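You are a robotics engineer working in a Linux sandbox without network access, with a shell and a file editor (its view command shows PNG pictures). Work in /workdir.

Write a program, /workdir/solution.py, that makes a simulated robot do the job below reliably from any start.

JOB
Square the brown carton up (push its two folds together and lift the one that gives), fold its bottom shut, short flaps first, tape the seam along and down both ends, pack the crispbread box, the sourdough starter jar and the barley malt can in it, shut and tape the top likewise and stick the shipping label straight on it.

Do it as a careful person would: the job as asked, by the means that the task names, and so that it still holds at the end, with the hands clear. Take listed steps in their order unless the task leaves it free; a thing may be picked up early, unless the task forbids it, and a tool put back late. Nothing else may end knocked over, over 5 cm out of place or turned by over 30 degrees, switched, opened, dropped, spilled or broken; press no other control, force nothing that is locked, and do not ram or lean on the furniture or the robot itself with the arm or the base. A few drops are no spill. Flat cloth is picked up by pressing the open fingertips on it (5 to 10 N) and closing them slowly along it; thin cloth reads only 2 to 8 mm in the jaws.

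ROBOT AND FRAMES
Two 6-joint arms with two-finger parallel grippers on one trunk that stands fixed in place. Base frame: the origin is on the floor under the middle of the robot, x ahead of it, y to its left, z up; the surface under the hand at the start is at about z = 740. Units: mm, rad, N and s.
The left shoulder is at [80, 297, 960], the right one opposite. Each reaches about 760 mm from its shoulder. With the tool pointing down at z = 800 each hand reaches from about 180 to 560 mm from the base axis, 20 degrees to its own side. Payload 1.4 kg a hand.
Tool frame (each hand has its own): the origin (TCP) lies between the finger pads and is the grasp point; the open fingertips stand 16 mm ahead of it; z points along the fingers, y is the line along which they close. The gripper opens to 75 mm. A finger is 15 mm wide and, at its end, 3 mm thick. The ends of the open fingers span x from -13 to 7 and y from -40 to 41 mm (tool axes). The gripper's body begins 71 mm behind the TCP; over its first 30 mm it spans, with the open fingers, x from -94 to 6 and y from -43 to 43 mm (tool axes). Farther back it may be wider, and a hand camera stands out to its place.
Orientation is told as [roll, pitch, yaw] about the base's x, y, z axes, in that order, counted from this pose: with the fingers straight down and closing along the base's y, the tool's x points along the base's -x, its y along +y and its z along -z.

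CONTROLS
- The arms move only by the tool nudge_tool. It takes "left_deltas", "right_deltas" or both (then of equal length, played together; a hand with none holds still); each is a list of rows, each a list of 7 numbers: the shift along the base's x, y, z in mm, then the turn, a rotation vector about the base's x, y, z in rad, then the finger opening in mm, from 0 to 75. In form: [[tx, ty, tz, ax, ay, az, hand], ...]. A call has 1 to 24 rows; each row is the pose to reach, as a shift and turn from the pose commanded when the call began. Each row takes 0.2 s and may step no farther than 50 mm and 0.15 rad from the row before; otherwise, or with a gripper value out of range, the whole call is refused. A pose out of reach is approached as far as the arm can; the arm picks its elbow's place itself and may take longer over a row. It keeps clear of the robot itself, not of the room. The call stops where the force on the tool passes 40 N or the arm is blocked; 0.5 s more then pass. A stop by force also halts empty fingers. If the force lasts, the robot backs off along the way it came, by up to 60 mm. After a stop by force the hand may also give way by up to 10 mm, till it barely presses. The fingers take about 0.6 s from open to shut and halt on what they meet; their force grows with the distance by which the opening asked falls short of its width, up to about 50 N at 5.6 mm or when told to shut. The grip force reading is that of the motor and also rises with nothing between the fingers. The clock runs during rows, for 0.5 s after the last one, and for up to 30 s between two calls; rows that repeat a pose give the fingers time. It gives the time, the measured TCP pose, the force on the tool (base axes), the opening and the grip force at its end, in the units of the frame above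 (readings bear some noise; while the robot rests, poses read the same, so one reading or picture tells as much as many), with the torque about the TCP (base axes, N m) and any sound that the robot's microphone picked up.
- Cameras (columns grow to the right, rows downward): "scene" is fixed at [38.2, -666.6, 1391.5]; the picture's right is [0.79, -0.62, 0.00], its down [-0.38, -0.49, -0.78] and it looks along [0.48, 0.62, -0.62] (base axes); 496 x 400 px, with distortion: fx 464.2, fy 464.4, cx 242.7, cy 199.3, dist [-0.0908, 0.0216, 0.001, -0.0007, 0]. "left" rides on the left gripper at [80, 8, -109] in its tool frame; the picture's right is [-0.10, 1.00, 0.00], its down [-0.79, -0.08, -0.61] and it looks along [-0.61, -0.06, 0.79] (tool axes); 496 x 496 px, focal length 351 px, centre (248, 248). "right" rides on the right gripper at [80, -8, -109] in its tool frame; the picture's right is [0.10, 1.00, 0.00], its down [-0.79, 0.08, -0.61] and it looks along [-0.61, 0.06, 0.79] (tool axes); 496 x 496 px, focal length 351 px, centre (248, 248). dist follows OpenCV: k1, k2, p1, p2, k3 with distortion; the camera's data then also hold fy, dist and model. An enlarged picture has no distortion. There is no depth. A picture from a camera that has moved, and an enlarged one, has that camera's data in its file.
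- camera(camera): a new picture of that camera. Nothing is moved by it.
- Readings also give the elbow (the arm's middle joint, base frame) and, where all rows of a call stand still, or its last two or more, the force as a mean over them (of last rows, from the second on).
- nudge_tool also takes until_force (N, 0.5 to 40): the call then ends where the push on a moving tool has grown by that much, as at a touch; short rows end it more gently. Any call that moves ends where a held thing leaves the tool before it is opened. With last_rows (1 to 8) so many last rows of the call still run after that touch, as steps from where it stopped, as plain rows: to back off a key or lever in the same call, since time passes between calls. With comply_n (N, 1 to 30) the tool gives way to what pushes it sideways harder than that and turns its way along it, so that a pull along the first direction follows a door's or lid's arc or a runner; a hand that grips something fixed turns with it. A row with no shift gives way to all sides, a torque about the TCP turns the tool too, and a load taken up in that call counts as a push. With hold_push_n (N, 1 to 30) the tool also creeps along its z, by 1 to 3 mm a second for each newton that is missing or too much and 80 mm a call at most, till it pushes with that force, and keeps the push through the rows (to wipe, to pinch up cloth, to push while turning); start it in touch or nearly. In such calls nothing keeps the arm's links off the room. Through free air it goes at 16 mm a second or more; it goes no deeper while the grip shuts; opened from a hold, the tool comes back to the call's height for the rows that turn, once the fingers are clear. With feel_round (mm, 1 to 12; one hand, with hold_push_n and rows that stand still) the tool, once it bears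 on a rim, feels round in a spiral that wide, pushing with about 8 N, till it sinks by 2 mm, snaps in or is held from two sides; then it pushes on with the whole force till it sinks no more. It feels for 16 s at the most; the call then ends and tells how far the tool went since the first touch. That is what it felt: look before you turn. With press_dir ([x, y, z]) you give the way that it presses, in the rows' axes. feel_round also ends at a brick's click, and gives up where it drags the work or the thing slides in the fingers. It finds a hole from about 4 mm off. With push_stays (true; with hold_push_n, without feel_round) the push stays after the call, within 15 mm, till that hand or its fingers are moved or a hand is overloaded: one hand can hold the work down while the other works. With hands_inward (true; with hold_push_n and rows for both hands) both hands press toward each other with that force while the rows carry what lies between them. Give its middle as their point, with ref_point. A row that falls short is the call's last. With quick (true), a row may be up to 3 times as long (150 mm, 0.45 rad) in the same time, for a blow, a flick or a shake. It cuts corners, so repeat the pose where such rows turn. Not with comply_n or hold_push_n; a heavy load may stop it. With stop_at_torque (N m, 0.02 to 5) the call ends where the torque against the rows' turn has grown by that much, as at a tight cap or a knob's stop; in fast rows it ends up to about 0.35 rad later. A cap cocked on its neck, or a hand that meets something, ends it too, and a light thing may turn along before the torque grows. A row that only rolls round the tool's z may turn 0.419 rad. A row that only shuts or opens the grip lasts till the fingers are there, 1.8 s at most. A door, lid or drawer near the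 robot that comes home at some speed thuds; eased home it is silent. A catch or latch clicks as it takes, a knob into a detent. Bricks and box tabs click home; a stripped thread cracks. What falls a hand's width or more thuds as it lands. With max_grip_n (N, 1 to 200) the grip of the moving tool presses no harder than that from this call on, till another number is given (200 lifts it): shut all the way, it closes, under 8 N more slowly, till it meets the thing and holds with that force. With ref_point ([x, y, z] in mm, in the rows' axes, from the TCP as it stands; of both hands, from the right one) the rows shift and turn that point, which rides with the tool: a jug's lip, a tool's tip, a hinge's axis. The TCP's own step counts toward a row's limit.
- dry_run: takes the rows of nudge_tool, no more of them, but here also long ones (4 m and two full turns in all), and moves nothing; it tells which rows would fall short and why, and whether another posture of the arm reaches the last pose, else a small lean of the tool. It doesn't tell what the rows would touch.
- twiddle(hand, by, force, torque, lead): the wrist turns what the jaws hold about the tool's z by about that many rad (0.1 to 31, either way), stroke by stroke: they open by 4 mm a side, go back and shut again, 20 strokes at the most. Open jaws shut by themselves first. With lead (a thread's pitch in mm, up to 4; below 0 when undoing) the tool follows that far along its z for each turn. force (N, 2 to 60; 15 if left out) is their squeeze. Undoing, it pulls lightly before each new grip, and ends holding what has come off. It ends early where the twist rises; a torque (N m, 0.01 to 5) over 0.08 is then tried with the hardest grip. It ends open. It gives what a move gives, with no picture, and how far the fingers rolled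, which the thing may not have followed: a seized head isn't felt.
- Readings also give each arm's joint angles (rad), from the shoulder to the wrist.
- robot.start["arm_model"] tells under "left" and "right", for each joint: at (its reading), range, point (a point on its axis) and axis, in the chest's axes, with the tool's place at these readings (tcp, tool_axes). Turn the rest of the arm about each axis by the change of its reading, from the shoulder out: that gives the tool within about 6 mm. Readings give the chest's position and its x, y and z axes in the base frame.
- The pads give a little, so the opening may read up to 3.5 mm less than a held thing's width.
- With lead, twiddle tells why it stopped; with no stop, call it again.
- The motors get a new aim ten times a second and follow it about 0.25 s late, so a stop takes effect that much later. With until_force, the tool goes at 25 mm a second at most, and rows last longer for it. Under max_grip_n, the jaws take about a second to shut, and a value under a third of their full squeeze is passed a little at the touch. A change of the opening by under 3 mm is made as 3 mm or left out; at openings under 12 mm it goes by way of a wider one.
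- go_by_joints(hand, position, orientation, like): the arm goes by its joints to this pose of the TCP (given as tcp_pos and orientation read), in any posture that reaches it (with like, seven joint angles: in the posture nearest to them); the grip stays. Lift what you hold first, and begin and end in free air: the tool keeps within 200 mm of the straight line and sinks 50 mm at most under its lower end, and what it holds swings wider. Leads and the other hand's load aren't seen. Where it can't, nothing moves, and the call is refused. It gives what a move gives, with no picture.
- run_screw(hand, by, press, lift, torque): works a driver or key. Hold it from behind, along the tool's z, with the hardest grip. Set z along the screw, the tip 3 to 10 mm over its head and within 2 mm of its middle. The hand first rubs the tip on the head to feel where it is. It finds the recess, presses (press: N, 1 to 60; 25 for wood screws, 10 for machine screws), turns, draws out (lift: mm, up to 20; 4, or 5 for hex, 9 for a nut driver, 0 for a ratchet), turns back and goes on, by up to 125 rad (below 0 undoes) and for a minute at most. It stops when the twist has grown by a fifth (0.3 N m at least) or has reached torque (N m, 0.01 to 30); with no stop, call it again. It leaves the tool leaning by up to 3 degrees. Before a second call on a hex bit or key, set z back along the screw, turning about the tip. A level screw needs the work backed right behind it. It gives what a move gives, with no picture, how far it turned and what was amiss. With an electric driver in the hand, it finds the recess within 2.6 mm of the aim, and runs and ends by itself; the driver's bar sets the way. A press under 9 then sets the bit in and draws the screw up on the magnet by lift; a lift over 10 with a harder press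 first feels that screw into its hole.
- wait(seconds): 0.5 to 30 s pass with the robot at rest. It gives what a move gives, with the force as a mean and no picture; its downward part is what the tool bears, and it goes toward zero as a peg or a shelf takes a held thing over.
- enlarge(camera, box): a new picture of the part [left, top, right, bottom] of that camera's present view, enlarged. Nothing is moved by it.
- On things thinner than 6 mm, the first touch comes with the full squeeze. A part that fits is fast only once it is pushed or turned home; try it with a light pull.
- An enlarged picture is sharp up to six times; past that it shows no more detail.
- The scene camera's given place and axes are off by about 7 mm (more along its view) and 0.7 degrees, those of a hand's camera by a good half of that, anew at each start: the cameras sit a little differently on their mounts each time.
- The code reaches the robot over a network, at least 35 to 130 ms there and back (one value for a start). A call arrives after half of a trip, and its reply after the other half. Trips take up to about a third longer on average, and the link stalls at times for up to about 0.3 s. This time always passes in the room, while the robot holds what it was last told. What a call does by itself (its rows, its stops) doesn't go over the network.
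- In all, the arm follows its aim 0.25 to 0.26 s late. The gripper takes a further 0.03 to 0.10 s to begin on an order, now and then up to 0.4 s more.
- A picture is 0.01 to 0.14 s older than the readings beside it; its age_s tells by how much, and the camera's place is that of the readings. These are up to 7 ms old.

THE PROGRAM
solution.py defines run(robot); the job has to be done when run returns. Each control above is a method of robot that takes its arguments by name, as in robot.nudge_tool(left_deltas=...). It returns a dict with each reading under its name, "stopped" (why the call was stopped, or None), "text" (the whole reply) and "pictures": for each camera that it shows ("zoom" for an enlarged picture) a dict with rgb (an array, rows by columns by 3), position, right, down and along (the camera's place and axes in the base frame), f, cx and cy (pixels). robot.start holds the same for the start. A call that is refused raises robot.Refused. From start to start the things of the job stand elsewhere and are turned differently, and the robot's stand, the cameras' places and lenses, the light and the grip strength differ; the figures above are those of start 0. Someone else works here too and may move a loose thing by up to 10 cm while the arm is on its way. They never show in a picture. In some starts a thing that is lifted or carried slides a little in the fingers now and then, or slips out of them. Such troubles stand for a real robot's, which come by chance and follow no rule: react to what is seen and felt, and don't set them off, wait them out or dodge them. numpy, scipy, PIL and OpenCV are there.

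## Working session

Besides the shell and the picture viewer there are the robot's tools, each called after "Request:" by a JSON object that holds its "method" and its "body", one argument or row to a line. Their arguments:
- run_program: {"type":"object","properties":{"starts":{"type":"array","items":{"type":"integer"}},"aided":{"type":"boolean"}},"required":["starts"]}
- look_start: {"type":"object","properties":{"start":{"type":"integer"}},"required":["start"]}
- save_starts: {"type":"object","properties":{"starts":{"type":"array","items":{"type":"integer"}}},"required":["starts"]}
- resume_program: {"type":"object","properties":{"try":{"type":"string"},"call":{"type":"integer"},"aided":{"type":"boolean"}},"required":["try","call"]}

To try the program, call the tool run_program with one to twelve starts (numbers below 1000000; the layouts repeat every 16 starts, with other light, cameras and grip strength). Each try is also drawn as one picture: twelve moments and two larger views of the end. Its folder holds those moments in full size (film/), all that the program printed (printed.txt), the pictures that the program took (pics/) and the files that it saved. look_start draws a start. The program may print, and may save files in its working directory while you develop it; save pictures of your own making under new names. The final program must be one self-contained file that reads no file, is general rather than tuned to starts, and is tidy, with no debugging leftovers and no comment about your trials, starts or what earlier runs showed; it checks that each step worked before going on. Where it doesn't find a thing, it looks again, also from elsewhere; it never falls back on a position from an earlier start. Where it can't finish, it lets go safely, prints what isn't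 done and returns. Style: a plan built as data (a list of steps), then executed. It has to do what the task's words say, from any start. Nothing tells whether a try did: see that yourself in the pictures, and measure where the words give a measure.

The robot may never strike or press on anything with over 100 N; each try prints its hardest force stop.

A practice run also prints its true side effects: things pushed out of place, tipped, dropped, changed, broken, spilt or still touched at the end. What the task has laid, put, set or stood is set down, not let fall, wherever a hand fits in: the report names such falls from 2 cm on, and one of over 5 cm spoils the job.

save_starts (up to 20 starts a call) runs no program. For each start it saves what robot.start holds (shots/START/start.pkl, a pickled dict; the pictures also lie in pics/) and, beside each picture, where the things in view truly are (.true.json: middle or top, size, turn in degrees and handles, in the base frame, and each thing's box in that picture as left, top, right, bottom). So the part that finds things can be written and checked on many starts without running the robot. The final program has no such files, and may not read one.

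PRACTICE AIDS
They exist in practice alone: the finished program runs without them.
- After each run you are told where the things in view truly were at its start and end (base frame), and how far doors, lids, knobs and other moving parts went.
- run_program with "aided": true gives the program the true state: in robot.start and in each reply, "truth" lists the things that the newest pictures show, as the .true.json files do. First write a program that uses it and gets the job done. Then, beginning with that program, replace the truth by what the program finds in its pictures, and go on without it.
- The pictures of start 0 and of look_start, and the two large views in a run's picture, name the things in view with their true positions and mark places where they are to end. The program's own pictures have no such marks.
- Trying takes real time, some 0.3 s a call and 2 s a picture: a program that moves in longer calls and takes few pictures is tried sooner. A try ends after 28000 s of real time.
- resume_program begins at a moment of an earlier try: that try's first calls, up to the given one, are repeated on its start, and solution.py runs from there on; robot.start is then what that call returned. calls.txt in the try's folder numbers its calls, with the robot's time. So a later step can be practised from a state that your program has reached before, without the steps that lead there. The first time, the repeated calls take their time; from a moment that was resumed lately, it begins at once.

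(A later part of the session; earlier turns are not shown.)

```bash
cd /workdir; wc -l src/*.py dev/tail.py dev/exp.py; cat dev/exp.py; ls
```

```text
   246 src/10_geometry.py
   396 src/20_arms.py
   297 src/30_vision.py
   213 src/40_things.py
   245 src/50_bench.py
   130 src/60_goods.py
   254 src/70_carton.py
   170 src/75_flaps.py
   158 src/80_tape.py
    67 src/85_pack.py
    96 src/87_label.py
    94 src/90_plan.py
   193 dev/tail.py
     2 dev/exp.py
  2561 total
def run(robot):
    go_on(robot, '083_start3', 7, [SPLIT, PLAN[7]])
dev
pics
runs
shots
solution.py
src
src_083
start0
tmp
```

```bash
cd /workdir; cat src/50_bench.py src/90_plan.py
```

```text
# ---------------------------------------------------------------- the work bench

LOOKOUT = {hand: Pose((330, 290 * SIDE[hand], 1035), down(-3 * SIDE[hand], 20)) for hand in HANDS}
# Postures (x, y, z, yaw, lean, side, as for the left hand) from which the cameras show the arms' errors.
POSTURES = ((400, 150, 1020, -25, 16, 0), (430, 140, 900, -85, 5, 0), (440, 170, 930, 20, 5, -40),
            (330, 110, 880, -35, 35, 0), (470, 150, 900, -110, -5, 25))


def mirrored(x, y, z, yaw, lean, side):
    return {hand: Pose((x, y * s, z), down(yaw * s, lean, side * s)) for hand, s in SIDE.items()}


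def best_fit(fits):
    return max(filter(None, fits), key=lambda fit: fit.match, default=None)


class Bench:
    """What is known of the table and the things on it, with the means to look at them and to get about."""

    def __init__(self, robot):
        self.arms = Arms(robot)
        self.eyes = Eyes(self.arms)
        self.things = {}
        self.edge = self.ends = self.site = self.flat_site = None
        self.held, self.homes, self.lost, self.packed = {}, {}, set(), set()
        self.sights, self.landing = [], None

    @property
    def carton(self):
        return self.things['carton']

    @property
    def free(self):
        return [hand for hand in HANDS if hand not in self.held]

    def put(self, thing):
        self.things[thing.name] = thing
        return thing

    def hold(self, hand, thing, pose):
        """The hand has the thing at about that pose in tool axes, centred and squared by the jaws."""
        self.things.pop(thing.name, None)
        if not thing.round_one:
            across = pose.R[:, 1] * np.sign(pose.R[1, 1])
            pose = Pose(R=from_rotvec(np.cross(across, Y))) * pose
        pose = pose.shifted(-pose(thing.grip_y * Y)[1] * Y)
        middle = pose(20 * X if thing.name == GUN.name else 0 * X)
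        if hand not in self.held:
            self.arms.goal[hand] = Way(self.arms.aim(hand), None, -thing.weight * Z, middle)
        self.held[hand] = thing.moved(pose)
        self.arms.load[hand] = Load(thing.weight, middle, np.column_stack([pose(thing.balls[:, :3]), thing.balls[:, 3]]))

    def release(self, hand, pose=None):
        thing, way, load = self.held.pop(hand), self.arms.goal[hand], self.arms.load[hand]
        self.arms.goal[hand] = Way(way.pose, None, way.force + load.weight * Z, load.middle)
        self.arms.load[hand] = Load()
        if pose is not None:
            self.put(thing.moved(pose))

    def grips(self, hand, thing):
        return abs(self.arms.opening(hand) + 1.5 - thing.width) < 7

    def check_grip(self, hand):
        if not self.grips(hand, self.held[hand]):
            raise Trouble(f'the {self.held[hand].name} has left the fingers')

    def look_in_hand(self, hand, cameras):
        """Measures how the held thing lies between the jaws."""
        self.check_grip(hand)
        thing, tool = self.held[hand], self.arms.pose(hand)
        views = self.views(thing.between(tool), cameras)
        guesses = [thing.moved(Pose(R=turn(Y, angle)) * thing.pose).between(tool) for angle in (0, -10, 10)]
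        found = best_fit(self.eyes.fit(guess, views, (16, 12, 8, 5, 3, 2), learn=False) for guess in guesses)
        if found:
            self.hold(hand, thing, tool.inv() * found.pose)
        return self.held[hand]

    def lift(self, hand, height):
        self.arms.run({hand: Way(self.arms.aim(hand).shifted(height * Z), pace=8, rest=1)})

    def blocks(self, without=()):
        """The table, what stands beside and behind it, and the things on it."""
        if self.ends is None:
            room = (((150, -900, 0), (1200, 900, 830)), ((0, 450, 0), (1200, 900, 2000)),
                    ((0, -900, 0), (1200, -450, 920)), ((620, -900, 0), (1200, 900, 1200)))
            return [block(Pose(), *corners) for corners in room]
        right, left = self.ends
        room = (((self.edge - 10, -900, 0), (1200, 900, TABLE - 10)), ((0, left + 110, 0), (1200, 1200, 2000)),
                ((0, -1200, 0), (1200, right - 100, 910)))
        leaflet = block(Pose((max(630, self.edge + 370), 0, TABLE), turn(Y, 26)), (0, -270, -100), (300, 380, 320))
        return [block(Pose(), *corners) for corners in room] + [leaflet] + \
            [part for name, thing in self.things.items() if name not in without for part in thing.blocks()]

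    def ease(self, stages, without=()):
        """The least free distance (mm) that these stages leave, a joint near its end counting as little."""
        router, in_joints, in_room = Router(self.arms, self.blocks(without)), 60.0, 60.0
        for stage in stages:
            joints = {hand: joints_for(hand, way.pose) for hand, way in stage.items()}
            for hand, (q, room) in joints.items():
                other = joints[OTHER[hand]][0] if len(joints) == 2 else None
                in_joints = min(in_joints, 150 * room - 5)
                if room > 0:
                    in_room = min(in_room, router.clearance(hand, q, other, stage[hand].gap))
        return float(min(in_joints, in_room, in_joints + in_room - 15))

    def go(self, targets, pace=45.0):
        """Brings hands through free air to their targets, each a pose or a Way. Fingers shut first and open last."""
        arms = self.arms
        arms.regain()
        ways = {hand: target if isinstance(target, Way) else Way(target) for hand, target in targets.items()}
        for idle in set(HANDS) - set(ways) - set(self.held):
            joints = {hand: joints_for(hand, ways.get(hand, arms.goal[hand]).pose)[0] for hand in HANDS}
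            if not arms.goal[idle].force.any() and Router(arms, []).between(joints) < 22:
                ways[idle] = Way(HOME[idle])
        arms.trim.update({hand: np.zeros(6) for hand in ways})
        shutting = {hand: Way(arms.aim(hand), way.gap, rest=2) for hand, way in ways.items()
                    if way.gap is not None and way.gap < arms.gap[hand] - 3}
        if shutting:
            arms.run(shutting)
        stages = Router(arms, self.blocks()).stages({hand: way.pose for hand, way in ways.items()}, pace)
        arms.run(*stages, {hand: Way(way.pose, way.gap, rest=1) for hand, way in ways.items()})

    def watching(self, hands, point, distance):
        """A free stage in which the hands' cameras have a point well in view."""
        def choices(hand):
            for rise, swing in itertools.product((50, 40, 62), (20, 0, 40, -20, -40)):
                yaw = bearing(point - FOOT[hand]) - swing * SIDE[hand]
                R = down(yaw, 70 - rise)
                eye = point + distance * (sin(rise) * Z - cos(rise) * heading(yaw))
                yield Way(Pose(eye - R @ vec(80, 0, -109), R), 75)

        best = [sorted(choices(hand), key=lambda way: -min(30.0, self.ease([{hand: way}])))[:6] for hand in hands]
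        return max((dict(zip(hands, ways)) for ways in itertools.product(*best)),
                   key=lambda stage: min(30.0, self.ease([stage])))

    def views(self, thing, hands):
        views = [self.eyes.hand_view(hand) for hand in hands]
        return views + [self.eyes.scene_view(thing.pose.p, 150 + thing.girth / 2.5)]

    def find(self, thing, views):
        """The thing wherever on the table these views show it, or None."""
        taken = [other.block() for name, other in self.things.items() if name != thing.name]
        taken.append(block(Pose(), (0, -900, 0), ((self.edge or 300) + 10, 900, 1000)))
        turns = np.arange(0, thing.period or 1, 8)
        best = None
        for guess in self.eyes.patches(thing, views, taken):
            guess = self.eyes.search(guess, views[:7], min(100.0, thing.girth / 7), turns, 9)
            found = self.eyes.fit(guess, views, (20, 14, 10, 7, 5, 3, 2), learn=False)
            if found and (best is None or found.match > best.match):
                best = found
            if best and best.match > 0.65:
                break
        return best

    def locate(self, thing, views):
        """The thing where it was expected or near there, or None."""
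        found = self.eyes.fit(thing, views, learn=False)
        if found is None or found.match < 0.65:
            turns = np.arange(-40, 41, 8) if thing.period else [0]
            other = self.eyes.fit(self.eyes.search(thing, views, 126, turns, 9), views, learn=False)
            if other and (found is None or other.match > found.match + 0.05):
                found = other
        return found

    def measure(self, thing, views, rivals=None):
        """Locates a thing and learns from it. Where it fits poorly, its rivals are tried too."""
        found = self.locate(thing, views)
        if rivals and (found is None or found.match < 0.85):
            other = best_fit(self.locate(rival, views) for rival in rivals(found or thing))
            if other and (found is None or other.match > found.match + 0.05):
                found = other
        return found and self.eyes.fit(found, views, (3, 2))

    def overviews(self):
        """Views of the whole table, from one place after another."""
        for poses in (LOOKOUT, mirrored(*POSTURES[0]), HOME):
            self.go({hand: Way(poses[hand], 75) for hand in self.free})
            yield [self.eyes.hand_view(hand) for hand in self.free] + [self.eyes.scene_view(vec(480, 0, TABLE), 1100)]

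    def look(self, thing, hands=HANDS, rivals=None):
        """Measures a thing from where the hands are; if that fails, they look again from elsewhere."""
        for views in itertools.chain([self.views(thing, hands)], self.overviews()):
            found = self.measure(thing, views, rivals) or self.find(thing, views)
            if found:
                self.sights = views
                return self.put(found)
        raise Trouble(f'the {thing.name} is not to be seen')

    def inspect(self, expected=None):
        """The free hands stand back and measure the carton, in whatever state it is."""
        carton = self.put(expected or self.carton)
        self.go(self.watching(self.free, carton.pose.p, 330))
        return self.look(carton, self.free, lambda found: found.rivals() + [self.landing] * bool(self.landing))

    def retrieve(self, name):
        """Looks for a thing that has slipped from the fingers, however it has come to lie."""
        for views in self.overviews():
            found = best_fit(self.find(resting, views) for resting in RESTINGS[name])
            if found:
                return self.put(found)
        return None


def calibrate(bench, views):
    """Finds the flat carton, and from it the errors of the arms and cameras."""
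    arms, eyes, reaches = bench.arms, bench.eyes, (35, 25, 18, 12, 8, 5, 3, 2, 2)
    slots = np.array([(-35, side * y, 4.5) for side in (1, -1) for y in range(60, 120, 5)])
    for guess in list(eyes.patches(Carton().posed(), views[:5], [])):
        arms.errors, arms.doubt = first_errors()
        carton = eyes.fit(eyes.search(guess, views[2:5], 96, np.arange(0, 180, 6), 12), views, reaches)
        if carton and carton.match > 0.65:
            poses = [carton.pose.turned(Z, angle) for angle in (0, 180)]
            carton = carton.posed(min(poses, key=lambda pose: np.nanmean(eyes.shade(views, pose(slots), 'light'))))
            arms.errors, arms.doubt = first_errors()
            return eyes.fit(carton, views, reaches) or carton
    raise Trouble('the flat carton is not to be seen')


def survey(bench):
    """Finds everything on the table, and the errors of the arms and cameras."""
    eyes, views = bench.eyes, []
    bench.things, bench.ends = {}, None
    for poses in (LOOKOUT, HOME, *[mirrored(*posture) for posture in POSTURES]):
        bench.go({hand: Way(pose, 75) for hand, pose in poses.items()})
        views += [eyes.hand_view(hand) for hand in HANDS]
        if poses is HOME:
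            views.append(eyes.scene_view(vec(480, 0, TABLE), 1100))
    bench.go(HOME)
    bench.put(calibrate(bench, views))
    lines = np.array([[(x, y, TABLE) for y in range(-400, 400, 10)] for x in range(170, 420, 5)])
    light = np.array([eyes.shade([view], lines, 'light') for view in views])
    steps = np.nanmean(np.abs(light[:, 2:] - light[:, :-2]).clip(0, 0.1), (0, 2))
    bench.edge = float(lines[1 + np.nanargmax(steps), 0, 0])
    for thing in (GUN, FEEDER, *GOODS):
        found = bench.find(thing, views)
        if found is None:
            raise Trouble(f'the {thing.name} is not to be seen')
        views.append(eyes.scene_view(found.pose.p, 150 + thing.girth / 4))
        bench.put(eyes.fit(found, views, (5, 3, 2)) or found)
    sides = np.concatenate([thing.footprint()[:, 1] for thing in bench.things.values()])
    bench.ends = sides.min(), sides.max()
    bench.site = vec(max(450.0, bench.edge + 95), 0, TABLE)
    bench.homes[GUN.name] = bench.things[GUN.name].pose


# ---------------------------------------------------------------- the plan

# A step that fails is tried again, beginning `back` steps before it.
Step = collections.namedtuple('Step', 'name action arguments back', defaults=({}, 0))
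TRIES = 4


def taping(end):
    return [Step(f'fetch the tape gun for the {end}', fetch_gun),
            Step(f'tape the {end}', tape, back=1),
            Step(f'put the tape gun back after the {end}', put_gun_back),
            Step(f'check the tape on the {end}', check_tape, back=3)]


def clear_hands(bench):
    bench.go(HOME)


PLAN = [
    Step('find the things', survey),
    Step('clear a place for the carton', clear_place),
    Step('lay the carton ready', lay_ready),
    Step('square the carton up', square_up, back=1),
    Step('stand the carton bottom up', tumble, dict(end_up=BOTTOM, axis=X, angle=90, offset=-38), back=1),
    Step('fold the short bottom flaps', fold_short_flaps),
    Step('fold the long bottom flaps', fold_long_flaps),
    *taping('bottom'),
    Step('stand the carton upright', tumble, dict(end_up=TOP, axis=Z, angle=180, offset=45)),
    Step('pack the jar', pack, dict(good=JAR, hand='right', lean=42, entry=(69, 5, 0), place=(80, 45), tilt=12)),
    Step('pack the can', pack, dict(good=CAN, hand='right', lean=37, entry=(69, -24, 0), place=(56, -20))),
    Step('pack the crispbread', pack, dict(good=CRISPBREAD, hand='left', lean=16, shift=-33, entry=(-18, 0, -90), place=(-4, 0))),
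    Step('fold the top flaps', fold_top_flaps),
    *taping('top'),
    Step('take the label', take_label),
    Step('lay the label on the carton', lay_label),
    Step('press the label down', press_label),
    Step('clear the hands', clear_hands),
]


def recover(bench):
    """After a mishap: frees the hands, and finds out where the carton is and what has slipped from the fingers."""
    arms = bench.arms
    for hand, thing in list(bench.held.items()):
        if thing.weight and not bench.grips(hand, thing):
            bench.release(hand)
            bench.lost.add(thing.name)
    arms.ease_off()
    for hand, thing in list(bench.held.items()):
        if thing.name in [good.name for good in GOODS]:
            carry_to(bench, hand, bench.homes[thing.name])
    if bench.ends is not None:
        bench.inspect()
    for name in sorted(bench.lost):
        if name != GUN.name and shows_in_carton(bench, RESTINGS[name][0]):
            bench.packed.add(name)
        elif not bench.retrieve(name):
            raise Trouble(f'the {name} is not to be seen')
        bench.lost.remove(name)


def carry_out(bench, plan, mishaps):
    """Works through the plan, and gives the steps that are not done."""
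    number, failures, upset = 0, collections.Counter(), False
    while number < len(plan):
        step = plan[number]
        try:
            if upset:
                recover(bench)
            upset = False
            step.action(bench, **step.arguments)
            number += 1
        except mishaps as mishap:
            print(f'Could not {step.name}: {mishap}.')
            failures[number] += 1
            if failures[number] == TRIES:
                break
            number, upset = number - step.back * (not upset), True
    return plan[number:]


def run(robot):
    bench, mishaps = Bench(robot), (Trouble, robot.Refused, ValueError)
    left = carry_out(bench, PLAN, mishaps)
    if left:
        can_tidy = GUN.name in bench.homes and LABEL.name not in [thing.name for thing in bench.held.values()]
        for action in (recover, *[put_gun_back] * can_tidy, clear_hands):
            with contextlib.suppress(*mishaps):
                action(bench)
        print('Not done:', '; '.join(step.name for step in left))
    else:
        print('The carton is packed, taped and labelled.')
```

```bash
cd /workdir; cat src/40_things.py src/75_flaps.py
```

```text
# ---------------------------------------------------------------- the things

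class Thing:
    """A rigid thing on the table: coloured convex parts and the box that bounds it, in its own axes."""

    least_match = 0.45
    plane = np.eye(3)

    def __init__(self, name, shapes, low, high, period, balls=(), weight=0.0, handle=None):
        self.name, self.shapes, self.low, self.high = name, shapes, vec(*low), vec(*high)
        self.period, self.round_one = period, period == 0
        self.balls, self.weight, self.kind = np.array(balls, float), weight, self
        self.grip_y, self.width = handle or (0.0, 2 * self.high[1])
        self.girth = 2 * float(np.sum(self.high[:2] - self.low[:2]))
        self.spread = vec(30, 30, 0.01 if self.round_one else 15)
        self.pose = Pose((0, 0, TABLE - self.low[2]))

    def moved(self, pose):
        twin = object.__new__(type(self))
        twin.__dict__.update(self.__dict__, pose=pose)
        return twin

    def varied(self, values):
        return self.moved(self.pose.turned(self.plane[:, 2], values[2]).shifted(self.plane[:, :2] @ values[:2]))

    def toppled(self):
        """The thing fallen over about its y."""
        twin = self.moved(Pose(level(self.pose.p, TABLE + self.high[0]), turn(Y, 90)))
        twin.period, twin.spread = 360, vec(30, 30, 15)
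        return twin

    @property
    def upright(self):
        return self.pose.R[2, 2] > 0.9

    def between(self, tool):
        """The thing, given in tool axes, as it may lie between the jaws of a tool with that pose."""
        twin = self.moved(tool * self.pose)
        twin.plane, twin.spread, twin.least_match = tool.R[:, [2, 0, 1]], vec(12, 12, 8), 0.25
        return twin

    def parts(self):
        return [(kind, self.pose(corners)) for kind, corners in self.shapes]

    def block(self):
        return block(self.pose, self.low, self.high)

    def blocks(self):
        return [self.block()]

    def footprint(self):
        """Points round the box that bounds it, just above the table."""
        pose, half = self.block()
        corners = pose(CORNERS * half)
        return np.array([level(a + share * (b - a), TABLE + 5) for a, b in itertools.combinations(corners, 2)
                         for share in (0, 0.25, 0.5, 0.75, 1)])


JAR = Thing('sourdough starter jar', [('green', drum_corners((0, 0), 27, 24, 36))],
            (-27, -27, -36), (27, 27, 36), 0, [(0, 0, z, 29) for z in (-12, 14)], 1.5)
CAN = Thing('barley malt can', [('red', drum_corners((0, 0), 26, -33, 33)), ('blank', drum_corners((0, 0), 28, 33, 41))],
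            (-26, -26, -35), (26, 26, 35), 0, [(0, 0, z, 28) for z in (-12, 14)], 1.5)
CRISPBREAD, FLAT_CRISPBREAD = (
    Thing('crispbread box', [('blue', box_corners(-half, half))], -half, half, 180,
          [(x, (half[1] - 24) * side, (half[2] - 21) * side, 28) for x in (-33, 0, 33) for side in (-1, 1)], 1.0)
    for half in (vec(55, 24, 33), vec(55, 33, 24)))
GOODS = (CRISPBREAD, JAR, CAN)

# The tape gun's axes: x toward its nose, y toward its blade, z up as it lies.
HANDLE_Y, ROLLER = -18.3, vec(140, -49, 0)
GUN = Thing('tape gun', [('red', box_corners((-153, HANDLE_Y - 10, -16), (-27, HANDLE_Y + 10, 16))),
                         ('orange', drum_corners((36, 10), 52.5, -24, 24)),
                         ('orange', prism_corners([(83, 33), (84, 34), (131, -57), (130, -58)], -24, 24)),
                         ('orange', drum_corners(ROLLER[:2], 12.5, -24, 24)),
                         ('blank', prism_corners([(-41, 21), (-41, -33), (128, -52), (140, -28), (-10, 23)], -29, -25))],
            (-153, -62, -29), (153, 63, 29), 360,
            [(x, HANDLE_Y, 0, 19) for x in range(-137, -20, 28)] + [(36, 10, 0, 57), (95, -25, 0, 30), (132, -40, 0, 27)],
            4.4, (HANDLE_Y, 20.0))

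# How a thing may lie after it has slipped from the fingers.
RESTINGS = {GUN.name: [GUN], JAR.name: [JAR, JAR.toppled()], CAN.name: [CAN, CAN.toppled()],
            CRISPBREAD.name: [CRISPBREAD, FLAT_CRISPBREAD, CRISPBREAD.toppled()]}

# The feeder's x points from the label's free end to its far end; the label's middle is its origin.
FEEDER = Thing('label feeder', [('dark', box_corners((-22, -59, -75), (84, 59, -1))),
                                ('pale', box_corners((-26, -38, -0.1), (57, 38, 0))),
                                ('blank', box_corners((-60, -42, -3), (-22, 42, 1)))], (-57, -60, -75), (85, 60, 1), 360)

LONG, WIDE, CARD, FLAP = 220.0, 150.0, 3.5, 75.0
LONG_WALL, SHORT_WALL = 50.7, 47.0
BOTTOM, TOP = 0, 1
LONG_WALLS, SHORT_WALLS = [0, 2], [1, 3]
# Where flaps come to rest: when they have been folded down, and when they have been pressed right back.
SPRUNG, CREASED = 52.0, 92.0


class Carton(Thing):
    """Axes: x along the long walls, y from the bottom to the top. Walls 0 and 2 are long, 1 and 3 short.

    `fold` is the angle between the walls, `flaps[end, wall]` how far each flap is folded in.
    """

    def __init__(self):
        self.name, self.girth, self.period, self.round_one = 'carton', 1100.0, 360, False
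        self.pose, self.fold, self.flaps = Pose(), 2.0, np.zeros((2, 4))
        self.loose, self.spread = [], vec(30, 30, 10, 0.01)

    def posed(self, pose=None, fold=None):
        """The carton so placed, resting on the table."""
        twin = self.moved(self.pose if pose is None else pose)
        twin.fold, twin.flaps = self.fold if fold is None else fold, self.flaps.copy()
        twin.pose = twin.pose.shifted((TABLE - twin.pose(twin.slabs())[..., 2].min()) * Z)
        return twin

    def doubting(self, fold=0.01, flaps=(), by=15.0):
        """The carton with its fold and these flaps to be measured too."""
        twin = self.moved(self.pose)
        twin.loose, twin.spread = list(flaps), vec(30, 30, 10, fold, *[by] * len(flaps))
        return twin

    def varied(self, values):
        twin = self.posed(super().varied(values).pose, self.fold + values[3])
        for flap, change in zip(self.loose, values[4:]):
            twin.flaps[flap] += change
        return twin

    def with_flaps(self, walls, angles):
        """The carton with these flaps of its upper end so folded."""
        twin = self.posed().doubting()
        twin.flaps[self.upper_end, walls] = angles
        return twin

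    def sheared(self, fold):
        """The lying carton with that fold, its lower wall staying where it is."""
        return self.posed(self.pose.shifted(WIDE / 2 * (cos(fold) - cos(self.fold)) * self.pose.R[:, 0]), fold)

    def rivals(self):
        """The other states in which a step may have left the carton at this place."""
        if not self.standing:
            return [self.sheared(fold).doubting(fold=15) for fold in (2, 25, 55, 85)]
        shorts = [(0, a, 0, b) for a, b in itertools.product((0, SPRUNG, CREASED), repeat=2)]
        longs = [(a, CREASED, b, CREASED) for a, b in ((0, SPRUNG), (SPRUNG, 0), (SPRUNG, SPRUNG), (90, 90))]
        loose = [(self.upper_end, wall) for wall in LONG_WALLS]
        return [self.with_flaps(range(4), angles).doubting(3, loose, 8) for angles in shorts + longs]

    def creases(self):
        slope = WIDE / 2 * vec(cos(self.fold), 0, sin(self.fold))
        return np.array([a * LONG / 2 * X + b * slope for a, b in ((-1, -1), (1, -1), (1, 1), (-1, 1))])

    def slabs(self):
        """Corners of the four walls, each followed by its bottom flap and its top flap."""
        creases, slabs, shares = self.creases(), [], (CORNERS + 1) / 2
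        for wall in range(4):
            start, span = creases[wall], creases[(wall + 1) % 4] - creases[wall]
            along, half = unit(span), SHORT_WALL if wall % 2 else LONG_WALL
            out = vec(along[2], 0, -along[0])
            slabs.append(start - half * Y + shares @ [span, 2 * half * Y, CARD * out])
            for end, up in ((BOTTOM, -Y), (TOP, Y)):
                c, s = cos(self.flaps[end, wall]), sin(self.flaps[end, wall])
                face = c * out + s * up
                slabs.append(start + 3 * along + half * up + CARD / 2 * (out - face)
                             + shares @ [span - 6 * along, FLAP * (c * up - s * out), CARD * face])
        return np.array(slabs)

    def hinge(self, end, wall):
        """The middle of a flap's hinge; x points into the carton and z along the open flap."""
        start, finish = self.creases()[[wall, (wall + 1) % 4]]
        along, up = unit(finish - start), Y if end == TOP else -Y
        inward = vec(-along[2], 0, along[0])
        return self.pose * Pose((start + finish - CARD * inward) / 2 + (SHORT_WALL if wall % 2 else LONG_WALL) * up,
                                np.column_stack([inward, np.cross(up, inward), up]))

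    def facing(self, direction, walls=range(4)):
        """The wall whose outside looks most nearly that way."""
        return min(walls, key=lambda wall: self.hinge(TOP, wall).R[:, 0] @ direction)

    @property
    def upper_end(self):
        return TOP if self.pose.R[2, 1] > 0 else BOTTOM

    @property
    def standing(self):
        return abs(self.pose.R[2, 1]) > 0.9

    @property
    def upper_flaps(self):
        return self.flaps[self.upper_end]

    def lid(self):
        """The middle of the shut upper end; x points along the seam toward the robot."""
        return lying(*(self.pose.p + (LONG_WALL + CARD / 2) * Z), 180 + wrap(self.pose.yaw, 180))

    def floor(self):
        """The middle of the floor inside; x points along the long walls away from the robot."""
        return lying(*level(self.pose.p, TABLE + 2 * CARD + 1), wrap(self.pose.yaw, 180))

    def parts(self):
        return [('card', corners) for corners in self.pose(self.slabs())]

    def block(self):
        corners = self.slabs().reshape(-1, 3)
        return block(self.pose, corners.min(0), corners.max(0))

    def blocks(self):
        """One block for each wall and flap."""
        parts = []
        for corners in self.pose(self.slabs()):
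            sides = corners[[4, 2, 1]] - corners[0]
            sizes = np.linalg.norm(sides, axis=1)
            parts.append((Pose(corners.mean(0), sides.T / sizes), sizes / 2))
        return parts


# ---------------------------------------------------------------- folding the flaps

# How far a flap is folded in, how far from its hinge it is pushed, and how hard.
LONG_FOLD = ((3, 66, 3), (15, 65, 5.5), (30, 63, 6), (45, 60, 6.5), (60, 56, 7.5), (75, 52, 9), (91, 50, 13))
SHORT_FOLD = ((10, 58, 3), (30, 57, 4), (50, 56, 4.5), (70, 55, 5), (90, 55, 5.5), (107, 55, 5.5))
PINCHED = 10.0


def on_flap(hinge, R, fold, radius, force=0.0, out=0.0, gap=0, local=TIP, pace=8, rest=0):
    """The Way that has a fingertip on the outside of a flap, or `out` from it."""
    outward = vec(-cos(fold), 0, sin(fold))
    point = hinge(radius * vec(sin(fold), 0, cos(fold)) + (CARD / 2 + 3 + out) * outward)
    return Way(placed(point, R, local), gap, -force * hinge.R @ outward, local, pace, rest)


def pinching(carton, wall, yaw):
    """Ways in which one finger folds a short flap in, the jaws press it back against its wall, and they leave it."""
    hinge = carton.hinge(carton.upper_end, wall)
    yaw += wrap(bearing(hinge.R[:, 1]) - yaw, 180)
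    hinge, R = hinge.shifted(-25 * heading(yaw)), down(yaw, 10)
    inner = np.sign(R[:, 1] @ hinge.R[:, 0]) * Y

    def way(fold, radius=55, force=0.0, gap=62, lean=10, **more):
        return on_flap(hinge, down(yaw, lean), fold, radius, force, gap=gap, local=TIP + (gap / 2 + 1.5) * inner, **more)

    folding = [way(0, 100, out=20, lean=20), way(0, 60, out=12, pace=15)] + [way(*station) for station in SHORT_FOLD]
    pressing = [way(124, force=5, gap=58), way(140, force=3.5, gap=48), way(155, force=2, gap=38), way(167, gap=26),
                Way(placed(hinge((3.5, 0, -52)), R), 16, pace=8)]
    leaving = [way(167, gap=26, rest=2), way(155, gap=38), way(140, gap=50), way(124), way(100), way(90, out=90, lean=20, pace=25)]
    return folding, pressing, leaving


def together(**ways):
    """Stages out of a list of Ways for each hand."""
    return [dict(zip(ways, stage)) for stage in zip(*ways.values())]


def crease(bench, pinches):
    """Hands that have folded short flaps in press them right back, so that they stay down."""
    arms = bench.arms
    arms.run(*together(**{hand: pressing for hand, (_, pressing, _) in pinches.items()}))
    arms.grip(pinches, 0, PINCHED)
    gaps = [arms.opening(hand) for hand in pinches]
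    arms.run(*together(**{hand: leaving for hand, (_, _, leaving) in pinches.items()}))
    if max(abs(gap - PINCHED) for gap in gaps) > 4:
        raise Trouble('the fingers have not pinched the short flap against its wall')


def fold_short_flaps(bench):
    def pinches(carton):
        return {hand: pinching(carton, carton.facing(s * Y), 0) for hand, s in SIDE.items()}

    bring_round(bench, 90)
    bench.arms.run(*approach(bench, lambda carton: together(**{hand: ways[0] for hand, ways in pinches(carton).items()}))[1:])
    crease(bench, pinches(bench.carton))
    if bench.inspect(bench.carton.with_flaps(SHORT_WALLS, CREASED).doubting(fold=5)).upper_flaps[SHORT_WALLS].min() < 80:
        raise Trouble('the short flaps do not stay down')


def long_wall(carton, hand):
    """The long wall on the hand's own side."""
    return carton.facing(SIDE[hand] * heading(SEAM + 90))


def on_long_flap(carton, hand, fold, radius, force=0.0, side=None, **more):
    """The Way that has a closed fingertip on the long flap of the hand's own side."""
    hinge = carton.hinge(carton.upper_end, long_wall(carton, hand))
    side = np.interp(fold, (45, 90), (8, 25)) if side is None else side
    R = down(SEAM, {'left': 27, 'right': 42}[hand], -SIDE[hand] * side)
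    return on_flap(hinge.shifted(-25 * heading(SEAM)), R, fold, radius, force, **more)


def long_folding(carton, hand):
    """Ways that fold that flap down from where it stands."""
    start = carton.upper_flaps[long_wall(carton, hand)]
    start *= start > 12
    return [on_long_flap(carton, hand, start, 75, out=25), on_long_flap(carton, hand, start, 66, out=8, pace=12),
            *[on_long_flap(carton, hand, fold, radius, force * min(1.0, (fold - start) / (start + 1)))
              for fold, radius, force in LONG_FOLD if fold > start]]


def feels_down(bench, hand, fold):
    """Whether the fingertip is where it would be on its long flap, folded that far at least."""
    carton = bench.carton
    inward, _, up = carton.hinge(carton.upper_end, long_wall(carton, hand)).inv()(bench.arms.tip(hand))
    return 30 < math.hypot(inward, up) < FLAP and fold < math.degrees(math.atan2(inward, up + 5)) + 10 < 108


def check_down(bench, hand, fold=78):
    if not feels_down(bench, hand, fold):
        raise Trouble(f'the {hand} long flap does not go down')


def bracing(pin, pushes):
    """Ways in which a fingertip that pins the carton down also takes up most of the other hand's pushes."""
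    return [Way(pin.pose, pin.gap, pin.force - 0.8 * level(push.force, 0), pin.at) for push in pushes]


def fold_second_long_flap(bench, hand):
    """The other fingertip keeps its flap and the carton down while this hand folds; then both leave."""
    arms, carton, other = bench.arms, bench.carton, OTHER[hand]
    pushes, pin = long_folding(carton, hand), on_long_flap(carton, other, 91, 48, 26)
    arms.run(*together(**{hand: pushes, other: bracing(pin, pushes)})[1:])
    check_down(bench, hand)
    arms.run(*[{each: on_long_flap(carton, each, fold, radius, force, 25, out=out) for each in HANDS}
               for fold, radius, force, out in ((88, 50, 6, 0), (70, 50, 3, 0), (55, 52, 0, 0), (45, 55, 0, 10), (35, 65, 0, 40))])
    loose = [(carton.upper_end, wall) for wall in LONG_WALLS]
    if bench.inspect(carton.with_flaps(LONG_WALLS, SPRUNG).doubting(3, loose)).upper_flaps[LONG_WALLS].min() < 35:
        raise Trouble('the long flaps do not stay folded')


def fold_long_flaps(bench):
    """One after the other; for the first, the other fingertip backs the carton low on its own flap."""
    bring_round(bench)
    standing = [hand for hand in HANDS if bench.carton.upper_flaps[long_wall(bench.carton, hand)] < 35]
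    if not standing:
        return
    first, second = OTHER[standing[0]], standing[0]

    def stages(carton):
        pushes = long_folding(carton, first)
        stops = [on_long_flap(carton, second, 0, 75, 0, 33, out=25), on_long_flap(carton, second, 0, 30, 0, 33, out=8, pace=12)]
        stops += [on_long_flap(carton, second, 2, 30, norm(push.force[:2]), 33) for push in pushes[2:]]
        return together(**{first: pushes, second: stops})

    bench.arms.run(*approach(bench, stages)[1:], {second: on_long_flap(bench.carton, second, 0, 35, 0, 33, out=12)})
    check_down(bench, first)
    fold_second_long_flap(bench, second)


def on_far_flap(carton, fold, radius=55, force=0.0, lean=26, **more):
    """The Way that has a left fingertip on the far short flap, left of where the right long flap lands."""
    hinge = carton.hinge(TOP, carton.facing(heading(SEAM))).shifted(15 * heading(SEAM + 90))
    return on_flap(hinge, down(SEAM - 90, lean, 8), fold, radius, force, gap=70, local=TIP - 36.5 * Y, **more)


def fold_top_flaps(bench):
    """The goods leave room to crease only the near short flap; the left hand keeps the far one down for the long flap."""
    arms = bench.arms

    def near(carton):
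        return pinching(carton, carton.facing(-heading(SEAM)), SEAM + 90)

    def folding(carton):
        far = [on_far_flap(carton, 0, 100, lean=35, out=20), on_far_flap(carton, 0, 60, out=12, pace=15)]
        return together(right=near(carton)[0], left=far + [on_far_flap(carton, *station) for station in SHORT_FOLD])

    if bench.carton.upper_flaps[SHORT_WALLS].min() > 80:
        fold_long_flaps(bench)
        return
    bring_round(bench)
    arms.run(*approach(bench, folding)[1:])
    pin = on_far_flap(bench.carton, 100, 55, 24)
    arms.run({'left': pin})
    crease(bench, {'right': near(bench.carton)})
    carton = bench.put(bench.carton.with_flaps(SHORT_WALLS, CREASED))
    ways = long_folding(carton, 'right')
    bench.go({'right': ways[0]})
    arms.run(*together(right=ways, left=bracing(pin, ways))[1:-2])
    for push in [on_long_flap(carton, 'right', 60, 56, force) for force in (10, 13)]:
        if not feels_down(bench, 'right', 57):
            arms.run(*together(right=[push], left=bracing(pin, [push])))
    check_down(bench, 'right', 55)
    arms.run({'left': Way(pin.pose)}, {'left': Way(pin.pose.shifted(60 * heading(SEAM + 20) + 75 * Z), pace=15)})
    arms.run(*together(right=ways[-2:]))
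    check_down(bench, 'right')
    bench.go({'left': long_folding(bench.put(carton.with_flaps(long_wall(carton, 'right'), 90)), 'left')[0]})
    fold_second_long_flap(bench, 'left')
```

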